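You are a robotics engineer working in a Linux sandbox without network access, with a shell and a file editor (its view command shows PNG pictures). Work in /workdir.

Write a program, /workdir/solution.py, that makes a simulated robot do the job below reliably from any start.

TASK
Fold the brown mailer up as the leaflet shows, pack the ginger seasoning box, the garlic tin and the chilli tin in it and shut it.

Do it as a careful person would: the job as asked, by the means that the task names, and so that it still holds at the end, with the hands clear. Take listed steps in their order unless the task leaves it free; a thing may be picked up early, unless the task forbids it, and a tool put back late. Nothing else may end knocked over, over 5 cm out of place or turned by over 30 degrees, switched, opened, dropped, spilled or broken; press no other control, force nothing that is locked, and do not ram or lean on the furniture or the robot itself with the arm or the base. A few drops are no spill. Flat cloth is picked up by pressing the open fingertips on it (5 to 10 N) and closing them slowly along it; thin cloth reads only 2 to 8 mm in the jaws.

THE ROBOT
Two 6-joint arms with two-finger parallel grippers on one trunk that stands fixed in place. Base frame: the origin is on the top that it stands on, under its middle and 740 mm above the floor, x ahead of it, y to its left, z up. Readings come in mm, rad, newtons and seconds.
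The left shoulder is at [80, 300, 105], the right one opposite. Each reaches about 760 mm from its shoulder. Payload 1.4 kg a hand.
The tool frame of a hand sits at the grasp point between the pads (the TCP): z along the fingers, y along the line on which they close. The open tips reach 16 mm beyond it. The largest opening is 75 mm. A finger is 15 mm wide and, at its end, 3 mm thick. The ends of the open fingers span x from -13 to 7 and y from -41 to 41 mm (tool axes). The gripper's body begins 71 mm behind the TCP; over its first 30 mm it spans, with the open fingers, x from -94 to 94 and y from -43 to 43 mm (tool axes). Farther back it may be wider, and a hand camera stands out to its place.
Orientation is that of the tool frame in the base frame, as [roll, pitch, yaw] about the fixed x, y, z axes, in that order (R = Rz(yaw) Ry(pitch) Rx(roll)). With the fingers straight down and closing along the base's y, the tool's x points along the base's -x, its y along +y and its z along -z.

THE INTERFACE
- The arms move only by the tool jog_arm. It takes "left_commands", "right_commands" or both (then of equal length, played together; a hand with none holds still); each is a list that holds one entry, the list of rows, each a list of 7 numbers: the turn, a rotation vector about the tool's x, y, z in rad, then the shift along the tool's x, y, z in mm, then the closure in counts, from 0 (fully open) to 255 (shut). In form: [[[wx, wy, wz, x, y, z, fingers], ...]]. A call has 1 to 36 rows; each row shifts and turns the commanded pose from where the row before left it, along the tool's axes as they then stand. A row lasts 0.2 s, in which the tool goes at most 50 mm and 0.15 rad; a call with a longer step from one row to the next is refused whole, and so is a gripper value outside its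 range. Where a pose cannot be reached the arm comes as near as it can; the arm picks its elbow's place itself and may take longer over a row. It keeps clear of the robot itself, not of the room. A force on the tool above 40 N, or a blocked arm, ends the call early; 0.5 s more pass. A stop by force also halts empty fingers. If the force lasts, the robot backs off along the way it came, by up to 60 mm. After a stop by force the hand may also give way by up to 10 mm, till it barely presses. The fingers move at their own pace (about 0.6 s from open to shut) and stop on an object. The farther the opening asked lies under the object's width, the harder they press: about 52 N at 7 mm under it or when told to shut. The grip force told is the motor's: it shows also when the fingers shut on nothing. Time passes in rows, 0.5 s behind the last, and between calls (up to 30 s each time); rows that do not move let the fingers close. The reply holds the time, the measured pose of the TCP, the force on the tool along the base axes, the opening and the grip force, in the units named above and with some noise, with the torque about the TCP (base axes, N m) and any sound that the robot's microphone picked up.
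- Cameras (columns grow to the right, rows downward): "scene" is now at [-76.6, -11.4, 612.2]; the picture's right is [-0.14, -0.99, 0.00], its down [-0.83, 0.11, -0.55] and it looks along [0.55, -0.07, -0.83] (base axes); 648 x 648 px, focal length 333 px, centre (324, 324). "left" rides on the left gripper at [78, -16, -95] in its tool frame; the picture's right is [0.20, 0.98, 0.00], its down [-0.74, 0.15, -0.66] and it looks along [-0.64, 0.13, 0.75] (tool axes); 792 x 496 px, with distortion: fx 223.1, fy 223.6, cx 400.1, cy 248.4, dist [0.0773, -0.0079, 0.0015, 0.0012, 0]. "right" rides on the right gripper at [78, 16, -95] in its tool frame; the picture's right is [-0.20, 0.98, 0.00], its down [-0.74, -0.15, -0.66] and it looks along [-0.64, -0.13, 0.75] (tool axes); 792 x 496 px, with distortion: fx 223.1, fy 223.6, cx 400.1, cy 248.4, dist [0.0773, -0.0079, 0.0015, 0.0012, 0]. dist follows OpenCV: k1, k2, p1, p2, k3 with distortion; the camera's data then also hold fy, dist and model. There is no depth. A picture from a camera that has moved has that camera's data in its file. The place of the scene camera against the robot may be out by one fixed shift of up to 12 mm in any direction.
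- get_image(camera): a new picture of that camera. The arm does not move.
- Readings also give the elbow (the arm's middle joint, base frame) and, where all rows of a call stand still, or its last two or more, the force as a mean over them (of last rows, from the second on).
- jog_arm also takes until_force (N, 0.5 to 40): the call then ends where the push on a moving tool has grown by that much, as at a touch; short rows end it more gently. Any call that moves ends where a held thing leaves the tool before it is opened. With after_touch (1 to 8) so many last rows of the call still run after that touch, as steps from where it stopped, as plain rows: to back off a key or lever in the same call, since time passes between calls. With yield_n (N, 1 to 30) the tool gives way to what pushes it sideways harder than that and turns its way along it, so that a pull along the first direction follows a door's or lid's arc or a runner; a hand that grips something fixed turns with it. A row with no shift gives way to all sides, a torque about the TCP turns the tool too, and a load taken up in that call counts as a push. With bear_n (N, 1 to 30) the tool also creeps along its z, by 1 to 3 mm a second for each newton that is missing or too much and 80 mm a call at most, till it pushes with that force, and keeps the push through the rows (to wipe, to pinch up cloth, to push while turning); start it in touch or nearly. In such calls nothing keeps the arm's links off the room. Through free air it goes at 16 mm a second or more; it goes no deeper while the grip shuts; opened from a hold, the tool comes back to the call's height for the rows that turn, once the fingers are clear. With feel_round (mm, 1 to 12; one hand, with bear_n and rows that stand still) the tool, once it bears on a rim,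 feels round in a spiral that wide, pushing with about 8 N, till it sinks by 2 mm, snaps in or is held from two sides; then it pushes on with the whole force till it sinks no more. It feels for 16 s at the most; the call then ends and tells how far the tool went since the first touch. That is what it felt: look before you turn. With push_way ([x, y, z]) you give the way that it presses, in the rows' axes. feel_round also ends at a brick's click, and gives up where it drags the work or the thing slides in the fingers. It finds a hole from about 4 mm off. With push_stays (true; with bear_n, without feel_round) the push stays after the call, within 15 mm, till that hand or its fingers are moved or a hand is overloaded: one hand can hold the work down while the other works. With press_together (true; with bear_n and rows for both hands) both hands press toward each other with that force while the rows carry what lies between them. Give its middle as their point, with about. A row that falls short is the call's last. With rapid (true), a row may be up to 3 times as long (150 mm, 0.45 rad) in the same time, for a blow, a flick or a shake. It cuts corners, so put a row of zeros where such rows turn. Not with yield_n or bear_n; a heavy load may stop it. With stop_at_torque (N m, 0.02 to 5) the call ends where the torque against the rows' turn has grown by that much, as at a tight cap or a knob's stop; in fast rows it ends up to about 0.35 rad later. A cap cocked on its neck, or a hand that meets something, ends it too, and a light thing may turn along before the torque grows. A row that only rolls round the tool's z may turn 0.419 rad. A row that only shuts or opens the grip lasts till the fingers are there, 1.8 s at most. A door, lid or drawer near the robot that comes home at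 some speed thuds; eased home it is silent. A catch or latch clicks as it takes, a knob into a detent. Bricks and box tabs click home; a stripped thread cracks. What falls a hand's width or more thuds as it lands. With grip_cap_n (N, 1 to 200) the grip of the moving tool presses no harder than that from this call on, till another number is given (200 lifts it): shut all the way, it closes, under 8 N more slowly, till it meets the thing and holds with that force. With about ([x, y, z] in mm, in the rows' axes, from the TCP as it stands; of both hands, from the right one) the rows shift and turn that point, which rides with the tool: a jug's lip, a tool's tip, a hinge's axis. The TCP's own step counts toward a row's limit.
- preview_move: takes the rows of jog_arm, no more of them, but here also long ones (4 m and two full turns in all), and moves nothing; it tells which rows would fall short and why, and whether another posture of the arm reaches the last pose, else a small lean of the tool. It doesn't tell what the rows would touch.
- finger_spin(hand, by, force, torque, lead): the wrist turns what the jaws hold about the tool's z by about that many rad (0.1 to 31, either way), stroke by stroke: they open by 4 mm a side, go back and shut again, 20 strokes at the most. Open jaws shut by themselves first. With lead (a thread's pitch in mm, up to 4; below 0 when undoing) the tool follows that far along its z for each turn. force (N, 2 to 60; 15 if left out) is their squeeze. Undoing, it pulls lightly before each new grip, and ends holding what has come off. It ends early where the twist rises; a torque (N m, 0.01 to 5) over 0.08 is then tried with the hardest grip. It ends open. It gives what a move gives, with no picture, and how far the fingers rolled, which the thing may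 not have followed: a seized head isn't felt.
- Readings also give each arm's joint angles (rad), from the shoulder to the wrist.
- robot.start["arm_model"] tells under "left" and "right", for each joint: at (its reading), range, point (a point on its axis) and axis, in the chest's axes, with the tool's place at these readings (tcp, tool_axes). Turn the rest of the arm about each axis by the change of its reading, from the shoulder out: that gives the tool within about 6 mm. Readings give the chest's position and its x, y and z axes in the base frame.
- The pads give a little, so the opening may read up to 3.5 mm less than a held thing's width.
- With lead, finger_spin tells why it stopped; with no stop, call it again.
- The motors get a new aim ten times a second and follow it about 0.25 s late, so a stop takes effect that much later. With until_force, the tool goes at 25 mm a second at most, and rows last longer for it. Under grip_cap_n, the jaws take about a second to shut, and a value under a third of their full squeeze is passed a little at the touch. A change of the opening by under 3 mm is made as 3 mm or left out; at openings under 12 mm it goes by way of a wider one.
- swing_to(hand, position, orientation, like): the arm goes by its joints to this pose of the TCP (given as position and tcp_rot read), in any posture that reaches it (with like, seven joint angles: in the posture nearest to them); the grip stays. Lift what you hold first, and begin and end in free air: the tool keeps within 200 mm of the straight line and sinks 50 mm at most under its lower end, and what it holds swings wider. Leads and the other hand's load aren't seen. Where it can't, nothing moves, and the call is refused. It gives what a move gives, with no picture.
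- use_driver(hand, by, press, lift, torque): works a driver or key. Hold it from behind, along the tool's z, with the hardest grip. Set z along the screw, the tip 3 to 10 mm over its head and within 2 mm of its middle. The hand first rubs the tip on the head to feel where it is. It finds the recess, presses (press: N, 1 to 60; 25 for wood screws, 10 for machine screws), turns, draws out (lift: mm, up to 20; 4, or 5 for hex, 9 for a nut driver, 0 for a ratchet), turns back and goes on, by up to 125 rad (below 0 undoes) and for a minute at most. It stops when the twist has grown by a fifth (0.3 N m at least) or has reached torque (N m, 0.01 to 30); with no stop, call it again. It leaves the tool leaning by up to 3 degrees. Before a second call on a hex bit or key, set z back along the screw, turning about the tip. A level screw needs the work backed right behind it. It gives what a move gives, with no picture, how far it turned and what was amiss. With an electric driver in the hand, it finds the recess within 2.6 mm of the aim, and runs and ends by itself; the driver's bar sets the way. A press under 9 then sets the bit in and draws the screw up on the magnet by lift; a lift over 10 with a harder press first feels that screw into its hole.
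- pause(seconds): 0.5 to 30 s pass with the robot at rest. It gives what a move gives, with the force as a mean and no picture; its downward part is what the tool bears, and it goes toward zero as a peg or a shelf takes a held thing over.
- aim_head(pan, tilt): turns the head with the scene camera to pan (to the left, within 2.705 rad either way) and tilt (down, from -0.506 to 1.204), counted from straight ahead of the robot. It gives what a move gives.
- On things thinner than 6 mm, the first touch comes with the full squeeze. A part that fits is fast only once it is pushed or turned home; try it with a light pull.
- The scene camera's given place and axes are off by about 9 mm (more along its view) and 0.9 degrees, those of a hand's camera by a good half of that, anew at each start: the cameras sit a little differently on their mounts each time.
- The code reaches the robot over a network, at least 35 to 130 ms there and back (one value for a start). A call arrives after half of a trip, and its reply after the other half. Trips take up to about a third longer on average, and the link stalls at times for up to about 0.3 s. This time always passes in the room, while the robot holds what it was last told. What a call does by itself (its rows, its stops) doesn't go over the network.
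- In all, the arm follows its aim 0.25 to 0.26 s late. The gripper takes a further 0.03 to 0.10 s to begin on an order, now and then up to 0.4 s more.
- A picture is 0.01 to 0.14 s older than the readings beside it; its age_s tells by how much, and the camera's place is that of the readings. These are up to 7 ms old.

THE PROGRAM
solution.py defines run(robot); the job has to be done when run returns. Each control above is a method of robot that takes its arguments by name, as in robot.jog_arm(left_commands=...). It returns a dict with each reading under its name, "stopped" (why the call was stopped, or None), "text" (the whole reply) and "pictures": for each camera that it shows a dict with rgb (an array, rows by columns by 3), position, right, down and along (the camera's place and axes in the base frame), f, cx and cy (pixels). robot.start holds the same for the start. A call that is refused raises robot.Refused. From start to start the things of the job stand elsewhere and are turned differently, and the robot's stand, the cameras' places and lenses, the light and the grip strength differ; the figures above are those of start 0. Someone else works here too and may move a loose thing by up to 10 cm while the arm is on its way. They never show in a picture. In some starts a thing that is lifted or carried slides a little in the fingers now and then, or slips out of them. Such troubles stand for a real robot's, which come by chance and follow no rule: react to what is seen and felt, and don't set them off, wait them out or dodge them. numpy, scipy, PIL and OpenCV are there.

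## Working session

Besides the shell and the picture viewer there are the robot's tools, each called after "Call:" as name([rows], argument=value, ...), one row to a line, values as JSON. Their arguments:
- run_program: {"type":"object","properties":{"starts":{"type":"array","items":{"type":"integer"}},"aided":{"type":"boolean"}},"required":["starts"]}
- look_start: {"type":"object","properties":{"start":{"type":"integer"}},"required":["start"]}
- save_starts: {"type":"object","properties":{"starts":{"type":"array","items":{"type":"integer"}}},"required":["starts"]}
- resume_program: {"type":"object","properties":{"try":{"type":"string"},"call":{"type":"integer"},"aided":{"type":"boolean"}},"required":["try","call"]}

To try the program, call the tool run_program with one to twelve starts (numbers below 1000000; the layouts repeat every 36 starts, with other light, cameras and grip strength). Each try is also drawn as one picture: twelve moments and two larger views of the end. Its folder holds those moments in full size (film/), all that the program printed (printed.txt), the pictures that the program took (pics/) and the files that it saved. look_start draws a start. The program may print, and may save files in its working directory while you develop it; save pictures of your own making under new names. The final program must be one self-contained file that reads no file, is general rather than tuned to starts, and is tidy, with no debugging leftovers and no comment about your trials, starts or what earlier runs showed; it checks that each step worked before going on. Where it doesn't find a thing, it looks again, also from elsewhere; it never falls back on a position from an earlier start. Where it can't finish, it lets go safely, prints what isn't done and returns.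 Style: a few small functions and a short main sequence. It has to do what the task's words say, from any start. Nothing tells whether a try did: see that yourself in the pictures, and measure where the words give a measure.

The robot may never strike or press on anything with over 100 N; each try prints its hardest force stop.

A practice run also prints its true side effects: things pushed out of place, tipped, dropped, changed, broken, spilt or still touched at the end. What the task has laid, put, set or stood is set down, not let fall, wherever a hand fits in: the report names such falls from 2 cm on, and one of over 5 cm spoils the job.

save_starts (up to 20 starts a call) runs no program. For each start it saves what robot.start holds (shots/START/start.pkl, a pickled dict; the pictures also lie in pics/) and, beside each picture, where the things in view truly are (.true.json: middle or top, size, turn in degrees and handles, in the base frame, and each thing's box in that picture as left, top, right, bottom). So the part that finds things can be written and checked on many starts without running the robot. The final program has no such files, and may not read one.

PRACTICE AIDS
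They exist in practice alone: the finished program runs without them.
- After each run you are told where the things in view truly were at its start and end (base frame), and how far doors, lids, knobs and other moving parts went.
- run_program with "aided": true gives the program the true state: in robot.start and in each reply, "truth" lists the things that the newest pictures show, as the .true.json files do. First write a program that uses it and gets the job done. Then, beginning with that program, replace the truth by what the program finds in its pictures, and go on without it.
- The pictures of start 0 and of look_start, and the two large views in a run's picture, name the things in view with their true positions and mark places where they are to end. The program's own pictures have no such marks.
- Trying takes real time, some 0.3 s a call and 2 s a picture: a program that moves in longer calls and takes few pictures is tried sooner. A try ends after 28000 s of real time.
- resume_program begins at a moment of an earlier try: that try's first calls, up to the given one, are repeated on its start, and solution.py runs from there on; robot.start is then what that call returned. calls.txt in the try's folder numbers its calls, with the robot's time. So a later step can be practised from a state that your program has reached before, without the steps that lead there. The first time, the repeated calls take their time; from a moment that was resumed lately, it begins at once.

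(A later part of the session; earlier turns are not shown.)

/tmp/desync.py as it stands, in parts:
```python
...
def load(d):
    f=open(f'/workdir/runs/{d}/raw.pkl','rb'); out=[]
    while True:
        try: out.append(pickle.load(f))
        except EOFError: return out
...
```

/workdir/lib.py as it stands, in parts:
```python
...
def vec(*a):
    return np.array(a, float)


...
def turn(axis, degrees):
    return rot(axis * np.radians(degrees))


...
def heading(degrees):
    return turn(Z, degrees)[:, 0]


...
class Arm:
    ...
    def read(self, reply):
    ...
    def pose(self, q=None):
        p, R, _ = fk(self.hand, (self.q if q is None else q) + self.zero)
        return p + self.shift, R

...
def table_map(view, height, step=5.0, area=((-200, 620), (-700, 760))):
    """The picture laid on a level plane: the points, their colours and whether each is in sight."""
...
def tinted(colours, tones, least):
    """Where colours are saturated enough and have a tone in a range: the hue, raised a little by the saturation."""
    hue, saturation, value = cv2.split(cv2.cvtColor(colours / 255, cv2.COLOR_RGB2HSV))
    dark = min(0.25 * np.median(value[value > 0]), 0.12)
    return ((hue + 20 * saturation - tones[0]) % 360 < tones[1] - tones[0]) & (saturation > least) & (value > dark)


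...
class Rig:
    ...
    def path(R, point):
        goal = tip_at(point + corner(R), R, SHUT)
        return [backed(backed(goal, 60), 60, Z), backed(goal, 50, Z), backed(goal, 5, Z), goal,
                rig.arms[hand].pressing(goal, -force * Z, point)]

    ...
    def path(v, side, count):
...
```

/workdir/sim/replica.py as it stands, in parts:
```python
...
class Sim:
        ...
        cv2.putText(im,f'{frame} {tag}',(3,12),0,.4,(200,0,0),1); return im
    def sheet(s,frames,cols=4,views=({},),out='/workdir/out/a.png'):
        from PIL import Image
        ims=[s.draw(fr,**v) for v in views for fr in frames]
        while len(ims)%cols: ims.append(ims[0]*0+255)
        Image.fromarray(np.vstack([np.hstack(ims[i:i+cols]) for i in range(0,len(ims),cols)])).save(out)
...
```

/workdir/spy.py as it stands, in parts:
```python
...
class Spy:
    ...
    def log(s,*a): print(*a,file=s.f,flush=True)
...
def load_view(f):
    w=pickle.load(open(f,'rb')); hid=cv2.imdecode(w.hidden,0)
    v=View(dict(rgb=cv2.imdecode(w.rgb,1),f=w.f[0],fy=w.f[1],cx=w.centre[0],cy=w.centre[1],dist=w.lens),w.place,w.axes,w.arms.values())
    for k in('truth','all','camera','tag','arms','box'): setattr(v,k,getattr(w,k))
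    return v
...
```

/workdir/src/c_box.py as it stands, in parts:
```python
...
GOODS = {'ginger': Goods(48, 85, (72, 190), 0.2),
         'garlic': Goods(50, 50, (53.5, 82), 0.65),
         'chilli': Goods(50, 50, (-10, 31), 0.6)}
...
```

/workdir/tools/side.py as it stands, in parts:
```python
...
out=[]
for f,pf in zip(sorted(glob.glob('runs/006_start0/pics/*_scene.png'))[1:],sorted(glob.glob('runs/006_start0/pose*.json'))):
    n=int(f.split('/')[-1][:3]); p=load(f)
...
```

```bash
cd /workdir; cp solution.py /tmp/sol_good_057.py; ls runs/057_start177 runs/057_start177/film; ls runs/057_start177/pics | wc -l; sed -n '1,3p;440,470p' runs/057_start177/calls.txt | cut -c1-220
```

```text
runs/057_start177:
calls.txt
film
film.png
pics
printed.txt
solution.py

runs/057_start177/film:
00_0s.png
01_116s.png
02_253s.png
03_435s.png
04_659s.png
05_797s.png
06_861s.png
07_905s.png
08_988s.png
09_1054s.png
10_1069s.png
11_1134s.png
244
1 0.1 s preview_move
2 0.2 s preview_move
3 2.6 s jog_arm
440 769.2 s jog_arm
441 774.2 s jog_arm
442 775.6 s jog_arm
443 776.7 s jog_arm
444 778.2 s jog_arm
445 780.8 s jog_arm
446 782.2 s jog_arm
447 784.2 s jog_arm
448 787.0 s jog_arm
449 787.0 s preview_move
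450 787.1 s preview_move
451 789.9 s jog_arm
452 790.0 s get_image
453 790.1 s get_image
454 794.2 s jog_arm
455 794.2 s preview_move
456 794.3 s preview_move
457 796.9 s jog_arm
458 796.9 s get_image
459 797.3 s get_image
460 797.5 s preview_move
461 797.6 s preview_move
462 802.0 s jog_arm
463 802.0 s get_image
464 802.2 s preview_move
465 802.2 s preview_move
466 804.2 s jog_arm
467 804.3 s get_image
468 804.4 s preview_move
469 804.5 s preview_move
470 805.5 s jog_arm
```

View /workdir/runs/057_start177/film.png

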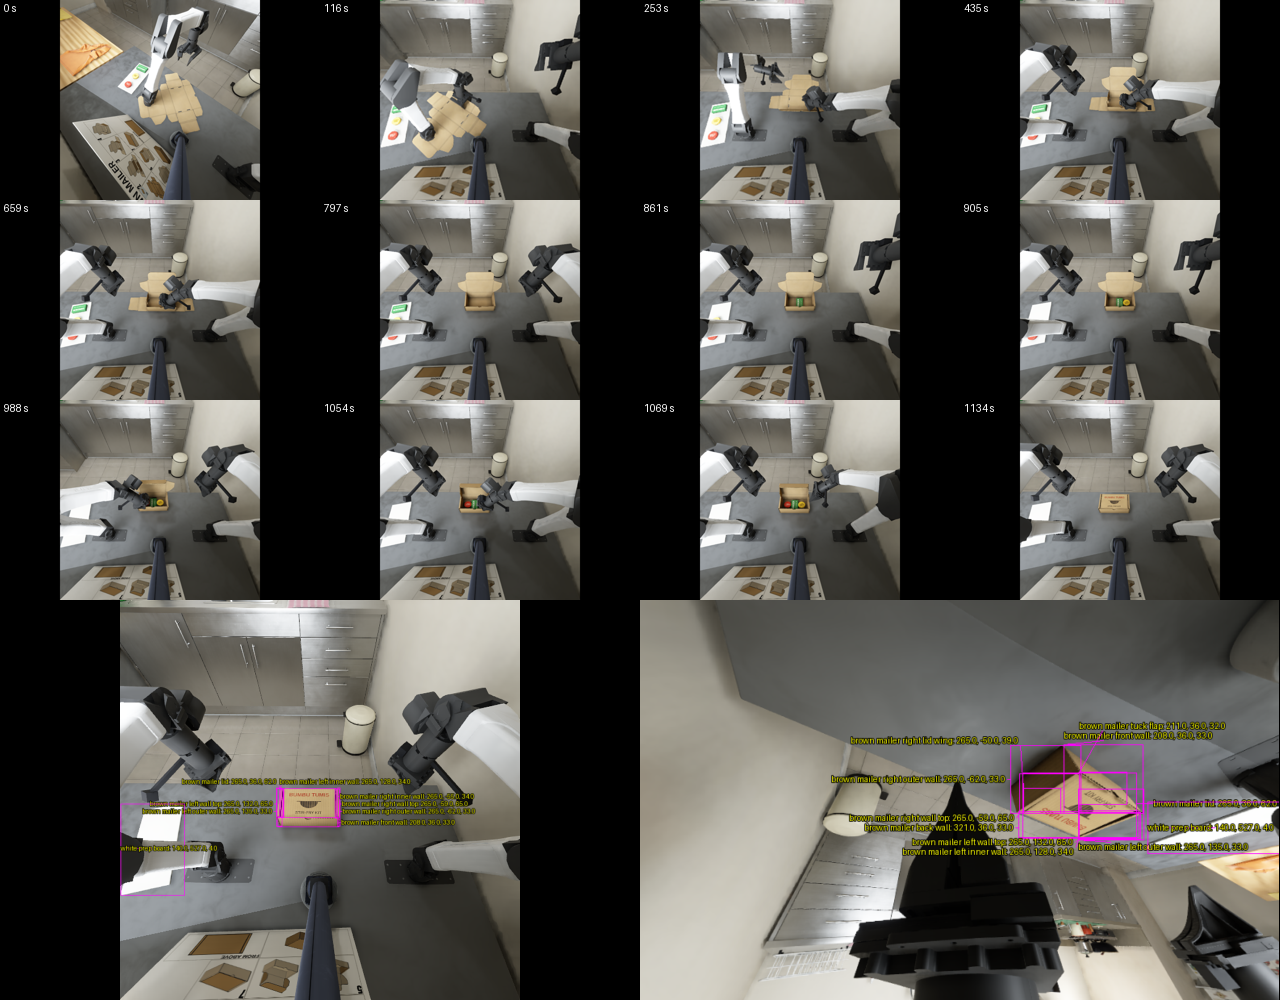

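```bash
cd /workdir && ls runs/057_start177/pics | tail -8; cat runs/057_start177/pics/$(ls runs/057_start177/pics | grep scene.json | tail -1) | head -c 400; cat > tools/ends.py <<'E'
"""ends.py RUN : contents before the lid is shut and the end, for every start of a run"""
import sys,glob,json,cv2,numpy as np,os
tiles=[]
for d in sorted(glob.glob(f'/workdir/runs/{sys.argv[1]}_start*')):
    fs=sorted(glob.glob(d+'/pics/*_scene.png'),key=lambda f:int(os.path.basename(f).split('_')[0]))
    def crop(f,y=20):
        j=json.load(open(f[:-4]+'.json')) if os.path.exists(f[:-4]+'.json') else None
        im=cv2.imread(f); return im[200:420,214:434]
    def colour(f):
        h=cv2.cvtColor(crop(f),cv2.COLOR_BGR2HSV)[60:180,50:170]
        m=lambda a,b,s:int(((h[...,0]>=a)&(h[...,0]<=b)&(h[...,1]>s)&(h[...,2]>40)).sum())
        return min(m(0,7,150)+m(175,180,150),m(20,34,170),m(40,95,70))
    best=max(fs[-22:],key=colour)
    end=sorted(glob.glob(d+'/film/*.png'))[-1]
    t=np.vstack([crop(best),cv2.resize(cv2.imread(end)[150:480,159:489],(220,220),interpolation=cv2.INTER_AREA)])
    cv2.putText(t,d[-3:],(3,16),0,.6,(0,0,255),2); tiles.append(t)
while len(tiles)%6: tiles.append(tiles[0]*0)
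cv2.imwrite('/workdir/out/a.png',np.vstack([np.hstack(tiles[i:i+6]) for i in range(0,len(tiles),6)]))
E
python3 tools/ends.py 057
```

```text
710_left.json
710_left.png
730_scene.json
730_scene.png
731_left.json
731_left.png
732_right.json
732_right.png
{"position": [-78.2, -0.1, 609.7], "right": [-0.0011, -1.0, 0.0], "down": [-0.8491, 0.0009, -0.5282], "along": [0.5282, -0.0006, -0.8491], "f": 316.3, "cx": 324.0, "cy": 324.0, "age_s": 0.057}
```

View /workdir/out/a.png

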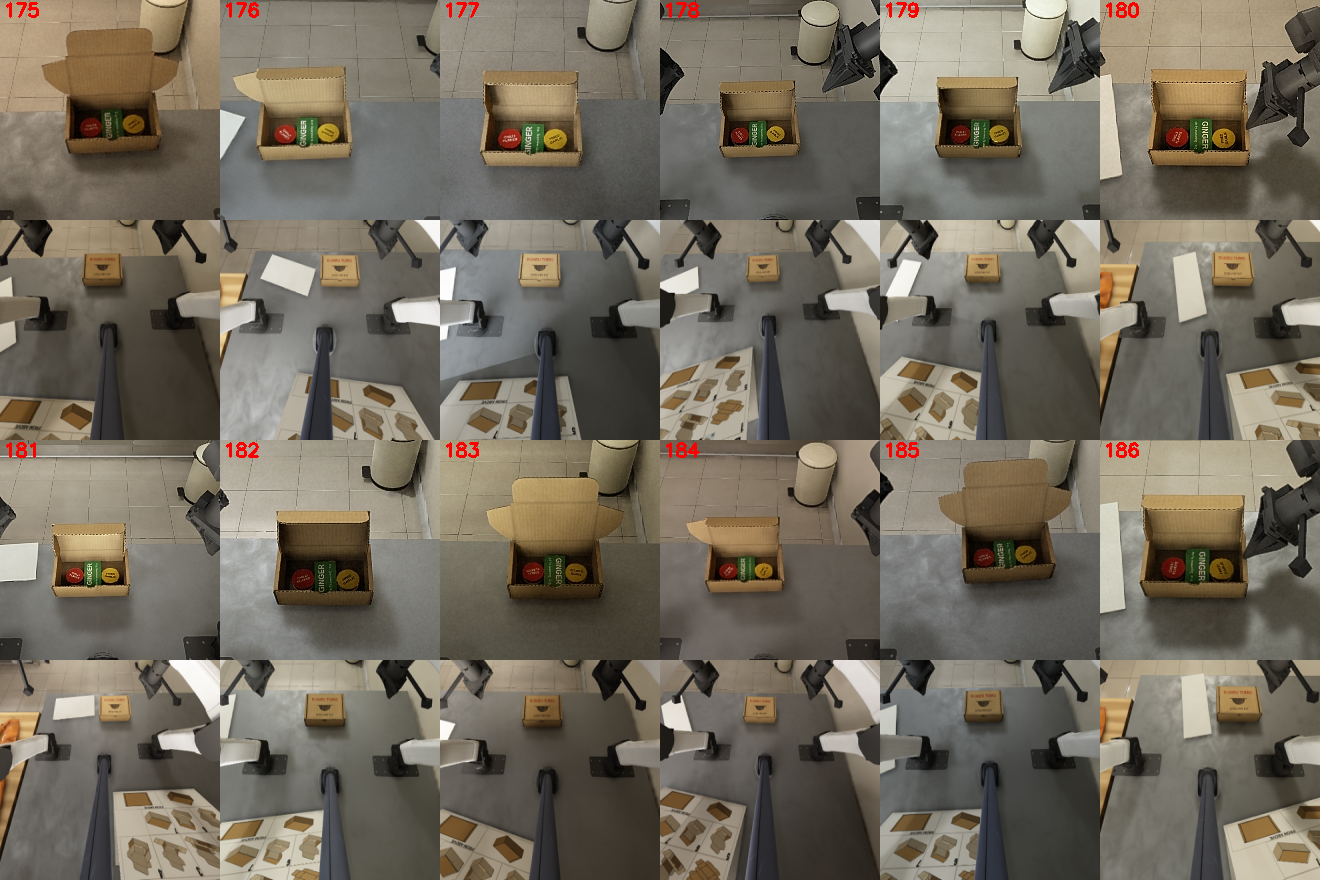

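```bash
cd /workdir && python3 - <<'E'
import glob,os,re
for s in (177,180,183,185,179):
    d=f'runs/057_start{s}'
    pics=sorted((int(os.path.basename(f).split('_')[0]),os.path.basename(f).split('_')[1][0]) for f in glob.glob(d+'/pics/*.png'))
    calls=[l.split() for l in open(d+'/calls.txt')]
    ims=[c for c in calls if c[3]=='get_image']
    pics=pics[-len(ims):]
    tag={c[0]:p for c,p in zip(ims,pics)}
    out=[];last=0
    for c in calls:
        t=float(c[1])
        if c[3]=='get_image': out.append((t,f'[{tag[c[0]][1]}{tag[c[0]][0]}@{c[0]}]'))
        elif c[3]!='preview_move': out.append((t,f'{c[3][0]}{t-last:.1f}'))
        last=t
    T=last
    lo,hi={177:(800,860),180:(655,725),183:(595,660),185:(595,665),179:(620,660)}[s]
    print(s,' '.join(x for t,x in out if lo<t<hi)); print()
E
```

```text
177 j4.4 [l500@463] j2.0 [l504@467] j1.0 j1.5 [l509@472] j1.6 j3.6 s0.8 j4.2 s0.8 j4.6 [s519@482] [s520@483] j3.4 [l524@487] j1.8 [l528@491] j1.0 j1.6 j1.0 j0.9 [l535@498] j1.6 j4.0 j1.2 [s539@502] j3.9 j2.6 j1.6 j1.8 j0.9 j2.7 j3.4

180 j1.2 s0.8 s0.7 j3.4 s0.8 j3.0 s0.8 j4.0 [s473@437] [s474@438] j2.2 [l478@442] j1.6 [l482@446] j0.9 j1.6 j1.0 [l488@452] j1.7 j3.0 j1.1 [s492@456] j3.6 j3.0 j1.6 j1.8 j1.0 j1.3 j4.0 j2.3 [s504@468] [s505@469] [s506@470] j2.2 [l510@474] [s511@475] j2.0 [l516@480] j0.9 j1.6 [l522@486] j1.6 j3.0 j1.2 [s526@490] j4.8 j2.1

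183 j2.5 [s403@368] [s404@369] j5.0 [l408@373] j1.8 [l412@377] j0.9 j1.6 [l417@382] j1.6 j3.4 j1.1 [s421@386] j3.5 s0.8 s0.7 j1.8 s0.7 j3.0 s0.7 j2.5 [s434@399] [s435@400] j4.0 [l439@404] [s440@405] j2.6 [l444@409] j1.0 j1.6 j0.9 [l450@415] j1.6 j3.4 j1.2 [s454@419] j2.4 j2.6 j2.0 j1.0 j1.8 j0.9 j1.0 j1.3

185 j2.6 [s395@362] [s396@363] j4.5 [l400@367] j2.0 [l404@371] j1.0 j1.5 j1.0 j1.0 j0.9 [l412@379] j1.6 j3.0 s0.8 j2.9 s0.8 j4.6 [s422@389] [s423@390] j3.6 [l427@394] j1.9 [l431@398] j1.0 j1.5 j1.0 [l437@404] j1.6 j3.2 j1.2 [s441@408] j4.4 j2.6 j1.5 j2.0 j1.0 j0.9 j1.4 j3.4 j2.4 [s454@421] [s455@422] [s456@423]

179 j3.6 j2.6 j1.6 j0.9 j1.8 j1.1 j1.4 j3.4 j2.4 [s412@379] [s413@380] [s414@381] j4.8 [l418@385] j1.6 [l422@389] j1.0 j1.5 j1.0 [l428@395] j1.7 j3.2 j1.2 [s432@399]
```

```bash
cd /workdir && cat > tools/m.py <<'E'
"""m.py [-n cols] [-k scale] RUN_START:n,n ... : montage of a run's own pictures -> out/a.png"""
import sys,glob,cv2,numpy as np
a=sys.argv[1:]; cols=3; k=.55
while a[0][0]=='-':
    if a[0]=='-n': cols=int(a[1])
    else: k=float(a[1])
    a=a[2:]
T=[]
for x in a:
    d,ns=x.split(':'); r,s=d.split('_')
    for n in ns.split(','):
        f=glob.glob(f'/workdir/runs/{int(r):03d}_start{s}/pics/{int(n):03d}_*.png')[0]; im=cv2.imread(f)
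        if 'scene' in f: im=cv2.resize(im[190:438,100:496] if 0 else im[170:446,0:440],(792,496),interpolation=cv2.INTER_CUBIC)
        im=cv2.resize(im,None,fx=k,fy=k,interpolation=cv2.INTER_AREA); cv2.putText(im,f'{s}:{n}',(3,16),0,.6,(0,0,255),2); T.append(im)
while len(T)%cols: T.append(T[0]*0)
cv2.imwrite('/workdir/out/a.png',np.vstack([np.hstack(T[i:i+cols]) for i in range(0,len(T),cols)]))
E
python3 tools/m.py 57_177:509,528,535 57_185:412,431,437 57_183:417,444,450
```

```text
(no output)
```

View /workdir/out/a.png

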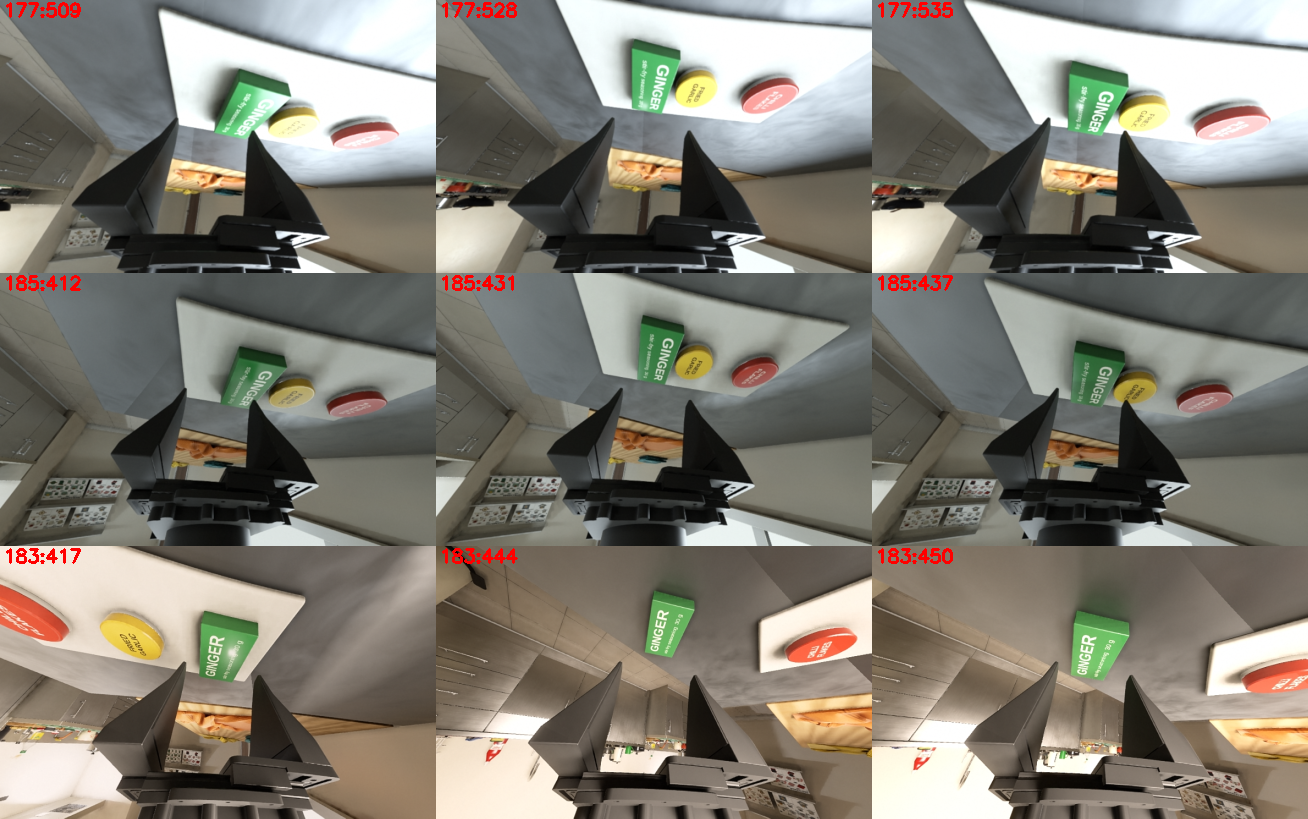

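```bash
cd /workdir && python3 tools/m.py 57_177:500,504,509 57_185:400,404,412; python3 - <<'E'
import glob,os,re
for s in (180,):
    d=f'/workdir/runs/057_start{s}'
    pics=sorted((int(os.path.basename(f).split('_')[0]),os.path.basename(f).split('_')[1][0]) for f in glob.glob(d+'/pics/*.png'))
    calls=[l.split() for l in open(d+'/calls.txt')]
    ims=[c for c in calls if c[3]=='get_image']
    pics=pics[-len(ims):]
    tag={c[0]:p for c,p in zip(ims,pics)}
    out=[];last=0
    for c in calls:
        t=float(c[1])
        if c[3]=='get_image': out.append((t,f'[{tag[c[0]][1]}{tag[c[0]][0]}@{c[0]}]'))
        elif c[3]!='preview_move': out.append((t,f'{c[3][0]}{t-last:.1f}'))
        last=t
    print(s,' '.join(x for t,x in out if 600<t<680)); print()
E
```

```text
180 j2.6 [s405@369] [s406@370] j2.2 [l410@374] j3.4 [l414@378] j1.0 j1.6 j1.1 j1.0 j0.9 [l422@386] j1.6 j3.0 j1.2 [s426@390] j4.0 j2.6 j1.5 j1.0 j1.8 j1.0 j1.3 j3.4 j2.4 [s440@404] [s441@405] [s442@406] j2.2 [l446@410] j1.6 [l450@414] j1.0 j1.6 j0.9 [l456@420] j1.7 j2.8 j1.1 [s460@424] j1.2 s0.8 s0.7 j3.4 s0.8 j3.0 s0.8 j4.0 [s473@437] [s474@438] j2.2 [l478@442] j1.6 [l482@446] j0.9 j1.6 j1.0 [l488@452] j1.7
```

View /workdir/out/a.png

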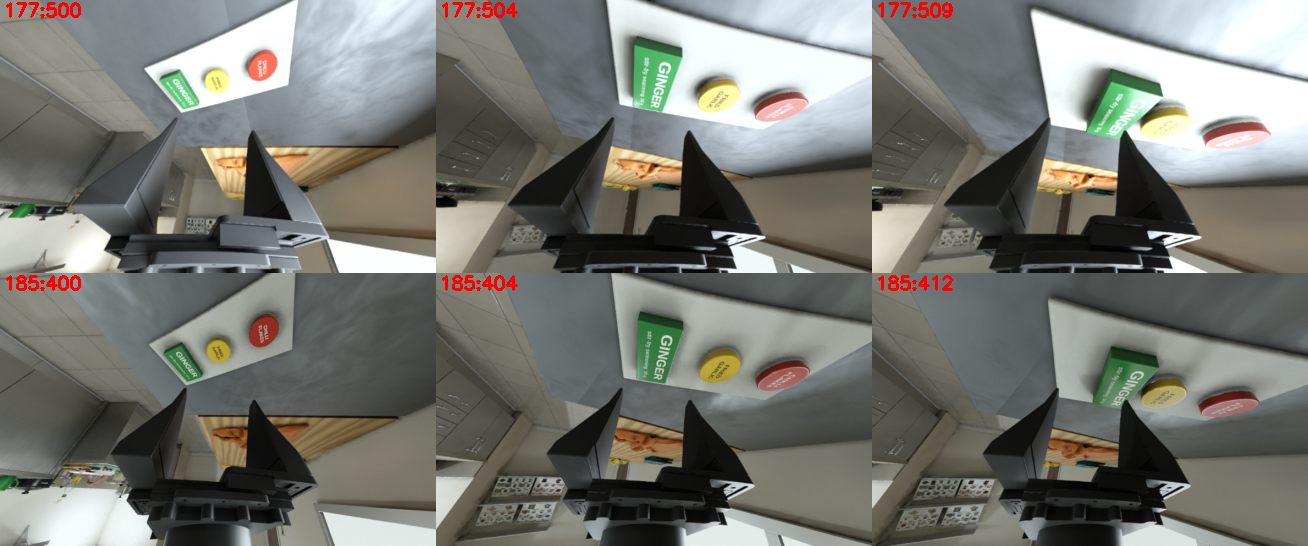

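```bash
cd /workdir && cat > tools/seq.py <<'E'
"""seq.py RUN_START t0 t1 : the calls of a self-contained run, with its picture numbers"""
import glob,os,sys
r,s=sys.argv[1].split('_'); d=f'/workdir/runs/{int(r):03d}_start{s}'
pics=sorted((int(os.path.basename(f).split('_')[0]),os.path.basename(f).split('_')[1][0]) for f in glob.glob(d+'/pics/*.png'))
calls=[l.split() for l in open(d+'/calls.txt')]
ims=[c for c in calls if c[3]=='get_image']; tag={c[0]:p for c,p in zip(ims,pics[-len(ims):])}
out=[];last=0
for c in calls:
    t=float(c[1])
    if c[3]=='get_image': out.append((t,f'[{tag[c[0]][1]}{tag[c[0]][0]}@{t:.0f}]'))
    elif c[3]!='preview_move': out.append((t,f'{c[3][0].replace("j","").replace("s","S")}{t-last:.1f}'))
    last=t
print(' '.join(x for t,x in out if float(sys.argv[2])<t<float(sys.argv[3])))
E
python3 tools/seq.py 57_177 420 730; echo; python3 tools/seq.py 57_184 420 930
```

```text
4.7 3.5 3.6 [s297@428] [l298@429] 3.7 3.0 [s301@435] 3.1 3.8 2.4 3.0 [s310@448] [l311@448] 3.1 2.6 2.0 1.2 2.8 3.8 7.8 7.8 1.1 2.6 5.0 1.4 1.2 1.7 2.6 1.3 2.4 1.6 1.4 2.3 1.6 1.4 2.4 1.6 1.3 2.4 1.6 2.8 2.8 [s347@524] [l348@524] 4.0 1.8 [s351@530] 3.0 3.7 2.4 3.2 [s360@543] [l361@543] 3.2 2.6 2.0 1.2 2.7 3.8 7.9 7.7 1.2 2.6 5.0 1.4 1.2 1.7 2.3 1.4 2.4 1.4 1.3 2.4 1.4 1.4 2.4 1.4 1.3 2.4 1.6 2.6 2.8 [s397@617] [l398@618] S3.2 S0.8 3.0 4.0 [s406@629] 4.2 1.9 1.0 1.6 1.4 6.6 [s415@646] 3.0 3.8 2.3 3.0 [s424@659] [l425@660] 3.1 2.6 2.0 1.2 2.8 3.8 7.8 7.8 1.2 2.6 5.0 1.3 1.2 1.5 2.6 1.2 2.0 2.9 2.8 [s450@717] [l451@717] 3.9 2.6 [s456@724] 2.6 2.0

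7.8 2.6 2.2 2.6 [s303@432] [l304@432] 3.0 7.8 4.7 3.4 3.6 [s315@456] [l316@456] 3.1 3.2 [s319@463] 3.2 3.8 2.4 3.0 [s328@476] [l329@476] 3.1 2.6 2.0 1.0 1.2 2.8 3.8 7.8 7.8 1.1 3.1 5.0 1.4 1.2 1.6 2.6 1.2 2.0 2.8 2.2 S0.8 S0.7 S0.8 3.0 S0.8 3.0 4.0 [s367@548] 3.9 2.0 1.8 1.3 6.6 [s375@564] [s376@565] [s377@565] [s378@566] 3.1 3.5 2.4 2.9 [s387@580] [l388@580] [s389@582] [l390@582] [s391@584] [l392@584] [s393@586] [l394@586] 3.2 2.6 2.0 1.1 2.8 3.8 7.8 S0.7 S0.8 3.0 S0.8 S0.7 1.6 S0.8 S0.8 1.3 S0.8 S0.7 1.1 S0.8 S0.7 2.7 S0.7 S0.8 4.6 1.3 2.4 1.6 1.4 2.2 1.6 1.3 2.2 1.5 1.4 2.4 1.6 2.7 2.8 [s440@662] [l441@663] 4.7 2.8 [s444@670] 2.9 4.1 2.5 2.8 [s453@683] [l454@683] 3.2 2.6 1.9 1.2 2.8 3.8 7.9 7.7 1.2 1.0 S0.8 S0.7 6.4 1.4 1.2 1.2 2.5 1.4 2.3 S0.8 S0.8 5.3 1.4 2.2 1.6 1.4 2.2 1.6 1.3 2.2 1.6 2.9 S0.8 S0.8 5.4 2.8 [s497@771] [l498@772] S4.2 S0.7 3.0 4.0 [s506@784] 3.9 2.0 1.0 1.5 1.4 6.2 [s515@800] 3.0 3.5 2.4 3.0 [s524@813] [l525@813] 3.2 2.6 1.9 1.0 1.2 2.7 3.8 7.8 7.8 1.2 2.8 4.9 1.4 1.2 1.6 2.6 1.4 1.8 1.5 1.2 1.8 1.5 1.2 1.8 1.5 1.2 1.8 1.5 2.8 2.7 [s561@887] [l562@887] 4.9 1.7 [s565@894] 2.9 3.6 2.4 3.0 [s574@906] [l575@906] 3.2 2.6 1.9 1.1 1.2 2.8 3.8
```

```bash
cd /workdir && cat > tools/m2.py <<'E'
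"""m2.py RUN_START:n,n ... : crops round the box of a run's own pictures -> out/a.png"""
import sys,glob,cv2,numpy as np
T=[]; cols=4
for x in sys.argv[1:]:
    d,ns=x.split(':'); r,s=d.split('_')
    for n in ns.split(','):
        f=glob.glob(f'/workdir/runs/{int(r):03d}_start{s}/pics/{int(n):03d}_*.png')[0]; im=cv2.imread(f)
        im=im[230:395,250:470] if 'scene' in f else im[0:300,200:600]
        im=cv2.resize(im,(360,270),interpolation=cv2.INTER_CUBIC); cv2.putText(im,f'{s}:{n}',(3,16),0,.6,(0,0,255),2); T.append(im)
while len(T)%cols: T.append(T[0]*0)
cv2.imwrite('/workdir/out/a.png',np.vstack([np.hstack(T[i:i+cols]) for i in range(0,len(T),cols)]))
E
python3 tools/m2.py 57_177:310,347,348,397,398,450,451,406 57_184:328,367,378,393,440,441,497,498
```

```text
(no output)
```

View /workdir/out/a.png

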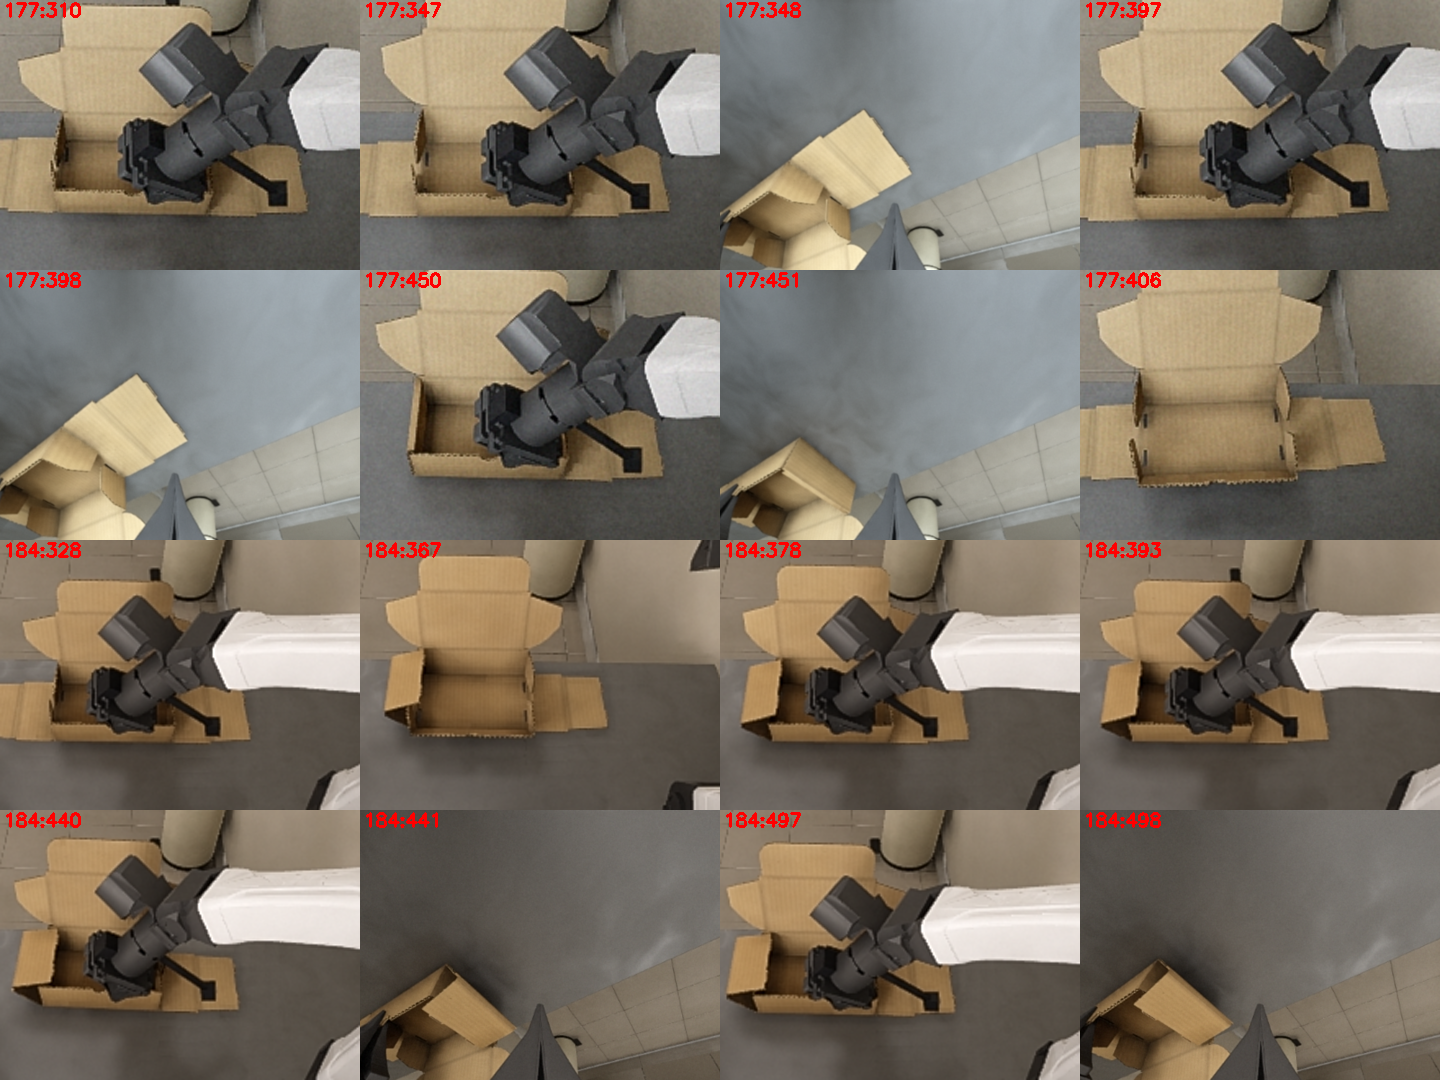

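```bash
cd /workdir && sed -n 1,14p src/c_box.py && sed -n 136,183p src/c_box.py && cat > /tmp/moved.py <<'E'
import sys; sys.path.insert(0,'/workdir')
from spy import *
import glob
def beyond(points,name,found):
    goods=GOODS[name]; radius=goods.width/2*(goods.length==goods.width)
    flat=abs((points-found[0])@turn(Z,found[1]))[...,:2]-vec(goods.length,goods.width)/2+radius
    return np.linalg.norm(flat.clip(0),axis=-1)+flat.max(-1).clip(max=0)-radius
def share(view,name,found):
    points,colours,seen=table_map(view,found[0][2]+17,2.0,found[0][:2,None]+(-50,50))
    top=seen&(beyond(points,name,found)<-3)
    m=cv2.morphologyEx(np.uint8(tinted(colours,GOODS[name].tones,0.17)),cv2.MORPH_CLOSE,np.ones((7,7)))
    return m[top].mean() if top.any() else -1,top.sum()
for d in sorted(glob.glob('runs/05[3-6]_start*')):
    try: L=open(d+'/log.txt').read().split('\n')
    except: continue
    prev=None
    for i,l in enumerate(L):
        m=re.match(r"#(\d+) FIND find_goods (\w+) (None|\('\((-?\d+),(-?\d+),(-?\d+)\)', (-?\d+))",l)
        if not(m and ' pick ' in L[i-1]): continue
        try: v=load_view(f'{d}/v/{int(m[1]):04d}.pkl')
        except Exception: continue
        z=v.arms['left'].pose()[0][2]; T=np.array([t for k,t in v.all.items() if m[2] in k][0]['centre'])
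        if z>80: prev=(None if m[3]=='None' else (vec(*map(int,m.groups()[3:6])),int(m[7])),T,v); continue
        if prev and prev[0]:
            a=share(prev[2],m[2],prev[0]); b=share(v,m[2],prev[0])
            sh=[share(v,m[2],(prev[0][0]+25*heading(prev[0][1]+90*k),prev[0][1]))[0] for k in (1,3)]
            print(d[5:],m[2],'moved %.0f'%np.linalg.norm(T-prev[1]),'None' if m[3]=='None' else 'seen','high %.2f low %.2f n %d'%(a[0],*b),'if off 25: %.2f %.2f'%tuple(sh))
E
python3 /tmp/moved.py > /tmp/moved.txt; wc -l /tmp/moved.txt; sort -k9 -n /tmp/moved.txt | head -14; grep -c "ginger.*None" /tmp/moved.txt; awk '{print $2,$15,$16}' /tmp/moved.txt | awk '{a=($2>$3?$2:$3); if(a>m[$1])m[$1]=a; s[$1]+=($2+$3)/2; n[$1]++} END{for(k in m)print k,m[k],s[k]/n[k]}'
```

```text
# ---------------------------------------------------------------- the mailer
# Flat coordinates in mm: u toward the front wall, v along it, origin in the middle of the base.

CARD = 3.0
BOARD_TOP = 8.0
BOARD_CORNERS = np.array([(along, across, 0) for along in (-140, 140) for across in (-65, 65)], float)
Goods = namedtuple('Goods', 'width length tones saturation')
GOODS = {'ginger': Goods(48, 85, (72, 190), 0.2),
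         'garlic': Goods(50, 50, (53.5, 82), 0.65),
         'chilli': Goods(50, 50, (-10, 31), 0.6)}
# A place along the box for one of the goods, with the lean and the camera's side of the hand that sets it there.
Berth = namedtuple('Berth', 'v lean side')
MIDDLE, ENDS = Berth(0, 22, 0), [Berth(48, 22, -90), Berth(-48, 15, -90)]

    def cloud(self):
        """Points all over the card."""
        cells = np.argwhere(LABELS[::16, ::16] >= 0) * 16
        flat = np.vstack([EDGE_PLACE[::2], np.column_stack([cells - (300, 250), np.zeros(len(cells))])])
        Rs, ts = (part[np.r_[EDGE_PANEL[::2], LABELS[tuple(cells.T)]]] for part in panel_poses(self.state))
        return np.einsum('nij,nj->ni', Rs, flat) + ts


class Board(namedtuple('Board', 'middle length')):
    """The board that the goods stand on: the middle of its top, and the heading of its length."""

    def cloud(self):
        """Points all over it, and over the strip that the goods take up."""
        flat = [(along, across, 18 * (abs(along) < 120 and abs(across) < 45))
                for along in np.linspace(-140, 140, 29) for across in np.linspace(-65, 65, 13)]
        return self.middle + flat @ turn(Z, self.length).T

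    @property
    def right_end(self):
        return self.cloud()[:, 1].min()

    def height_at(self, point):
        """The height of what a thing stands on at a point."""
        return BOARD_TOP * (abs((point - self.middle) @ turn(Z, self.length))[:2] < BOARD_CORNERS[-1, :2]).all()


def panel_poses(state):
    """Rotation and shift of each panel from flat coordinates into the base frame."""
    Rs, ts = [turn(Z, state[2])], [vec(*state[:2], 0)]
    for (parent, point, way, _), angle in zip(list(PANELS.values())[1:], state[3:]):
        i, R = NAMES.index(parent), turn(vec(way[1], -way[0], 0), angle)
        Rs.append(Rs[i] @ R)
        ts.append(ts[i] + Rs[i] @ (point - R @ point))
    return np.array(Rs), np.array(ts)


def card_along(poses, origin, points, skip):
    """For rays from origin through points, the share of the way at which they first meet card."""
    Rs, ts = poses
    o = np.einsum('pji,pj->pi', Rs, origin - ts)
    d = np.einsum('pji,nj->npi', Rs, points - origin)
    s = (CARD / 2 - o[:, 2]) / np.where(abs(d[..., 2]) < 1e-9, 1e-9, d[..., 2])
    cell = np.clip(o[:, :2] + d[..., :2] * s[..., None] + (300.5, 250.5), 0, (449, 499)).astype(int)
    index = np.arange(len(Rs))
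    hit = (LABELS[cell[..., 0], cell[..., 1]] == index) & (s > 0) & (index != skip[:, None])
    return np.where(hit, s, np.inf).min(1)


103 /tmp/moved.txt
055_start146 garlic moved 90 None high 0.00 low -1.00 n 0 if off 25: -1.00 -1.00
054_start149 garlic moved 48 None high 1.00 low 0.00 n 373 if off 25: 0.00 0.51
055_start146 garlic moved 90 seen high 0.00 low 0.00 n 30 if off 25: 0.00 0.00
054_start147 ginger moved 0 None high 0.79 low 0.53 n 829 if off 25: 0.15 0.51
054_start153 ginger moved 0 None high 1.00 low 0.65 n 831 if off 25: 0.13 0.54
054_start131 ginger moved 0 None high 0.91 low 0.68 n 829 if off 25: 0.17 0.57
056_start157 ginger moved 0 None high 0.98 low 0.69 n 831 if off 25: 0.10 0.49
055_start157 ginger moved 0 None high 0.99 low 0.72 n 831 if off 25: 0.16 0.48
056_start168 garlic moved 0 seen high 1.00 low 0.87 n 373 if off 25: 0.50 0.28
056_start169 ginger moved 0 None high 1.00 low 0.91 n 829 if off 25: 0.49 0.45
054_start151 ginger moved 0 None high 0.99 low 0.92 n 833 if off 25: 0.53 0.43
055_start151 ginger moved 0 None high 1.00 low 0.92 n 833 if off 25: 0.48 0.43
054_start146 ginger moved 0 None high 0.87 low 0.93 n 829 if off 25: 0.47 0.55
056_start167 ginger moved 0 None high 1.00 low 0.93 n 829 if off 25: 0.42 0.51
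18
garlic 0.61 0.388421
chilli 0.61 0.478448
ginger 0.61 0.473889
```

```bash
cd /workdir && python3 - <<'E'
s=open('/tmp/moved.py').read()
a=s.index('def share'); b=s.index('for d in sorted')
s=s[:a]+'''def share(view,name,found):
    goods=GOODS[name]
    points,colours,seen=table_map(view,found[0][2]+12,2.0,found[0][:2,None]+(-80,80))
    off=beyond(points,name,found)
    m=tinted(colours,goods.tones,0.3)&seen
    area=goods.width*goods.length/4
    return (m&(off<0)).sum()/area,(m&(off>9)&(off<35)).sum()/area
'''+s[b:]
s=s.replace("share(v,m[2],(prev[0][0]+25*heading(prev[0][1]+90*k),prev[0][1]))[0] for k in (1,3)]","share(v,m[2],(prev[0][0]+25*heading(prev[0][1]+90*k),prev[0][1]))[1] for k in (1,3)]").replace("n %d'","out %.2f'")
open('/tmp/moved2.py','w').write(s)
E
python3 /tmp/moved2.py > /tmp/moved.txt; echo inside; sort -k9 -n /tmp/moved.txt | head -9; echo outside; sort -k11 -n -r /tmp/moved.txt | head -8;  echo shifted; awk '{a=($15<$16?$15:$16); print $2,a}' /tmp/moved.txt | sort -k2 -n | head -14 | tr '\n' ';'
```

```text
inside
055_start146 garlic moved 90 None high 0.00 low 0.00 out 0.00 if off 25: 0.12 0.00
055_start146 garlic moved 90 seen high 0.00 low 0.00 out 0.00 if off 25: 0.34 0.00
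054_start149 garlic moved 48 None high 0.78 low 0.02 out 0.45 if off 25: 0.17 0.23
054_start147 ginger moved 0 None high 0.46 low 0.24 out 0.01 if off 25: 0.30 0.07
054_start153 ginger moved 0 None high 0.60 low 0.36 out 0.00 if off 25: 0.30 0.10
054_start112 ginger moved 0 None high 0.69 low 0.41 out 0.00 if off 25: 0.29 0.09
054_start131 ginger moved 0 None high 0.64 low 0.41 out 0.02 if off 25: 0.37 0.10
056_start169 ginger moved 0 None high 0.71 low 0.41 out 0.00 if off 25: 0.14 0.27
054_start146 ginger moved 0 None high 0.57 low 0.50 out 0.00 if off 25: 0.21 0.31
outside
054_start149 garlic moved 48 None high 0.78 low 0.02 out 0.45 if off 25: 0.17 0.23
054_start151 ginger moved 0 None high 0.70 low 0.54 out 0.05 if off 25: 0.20 0.34
054_start139 ginger moved 0 None high 0.78 low 0.67 out 0.03 if off 25: 0.40 0.19
056_start171 ginger moved 0 seen high 0.81 low 0.82 out 0.02 if off 25: 0.38 0.33
056_start167 ginger moved 0 None high 0.75 low 0.65 out 0.02 if off 25: 0.36 0.20
055_start156 ginger moved 0 None high 0.71 low 0.57 out 0.02 if off 25: 0.35 0.28
054_start142 ginger moved 0 None high 0.81 low 0.79 out 0.02 if off 25: 0.43 0.33
054_start131 ginger moved 0 None high 0.64 low 0.41 out 0.02 if off 25: 0.37 0.10
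shifted
garlic 0.00;garlic 0.00;ginger 0.06;ginger 0.07;ginger 0.07;ginger 0.09;ginger 0.10;ginger 0.10;ginger 0.14;ginger 0.16;garlic 0.17;ginger 0.17;ginger 0.19;ginger 0.19;
```

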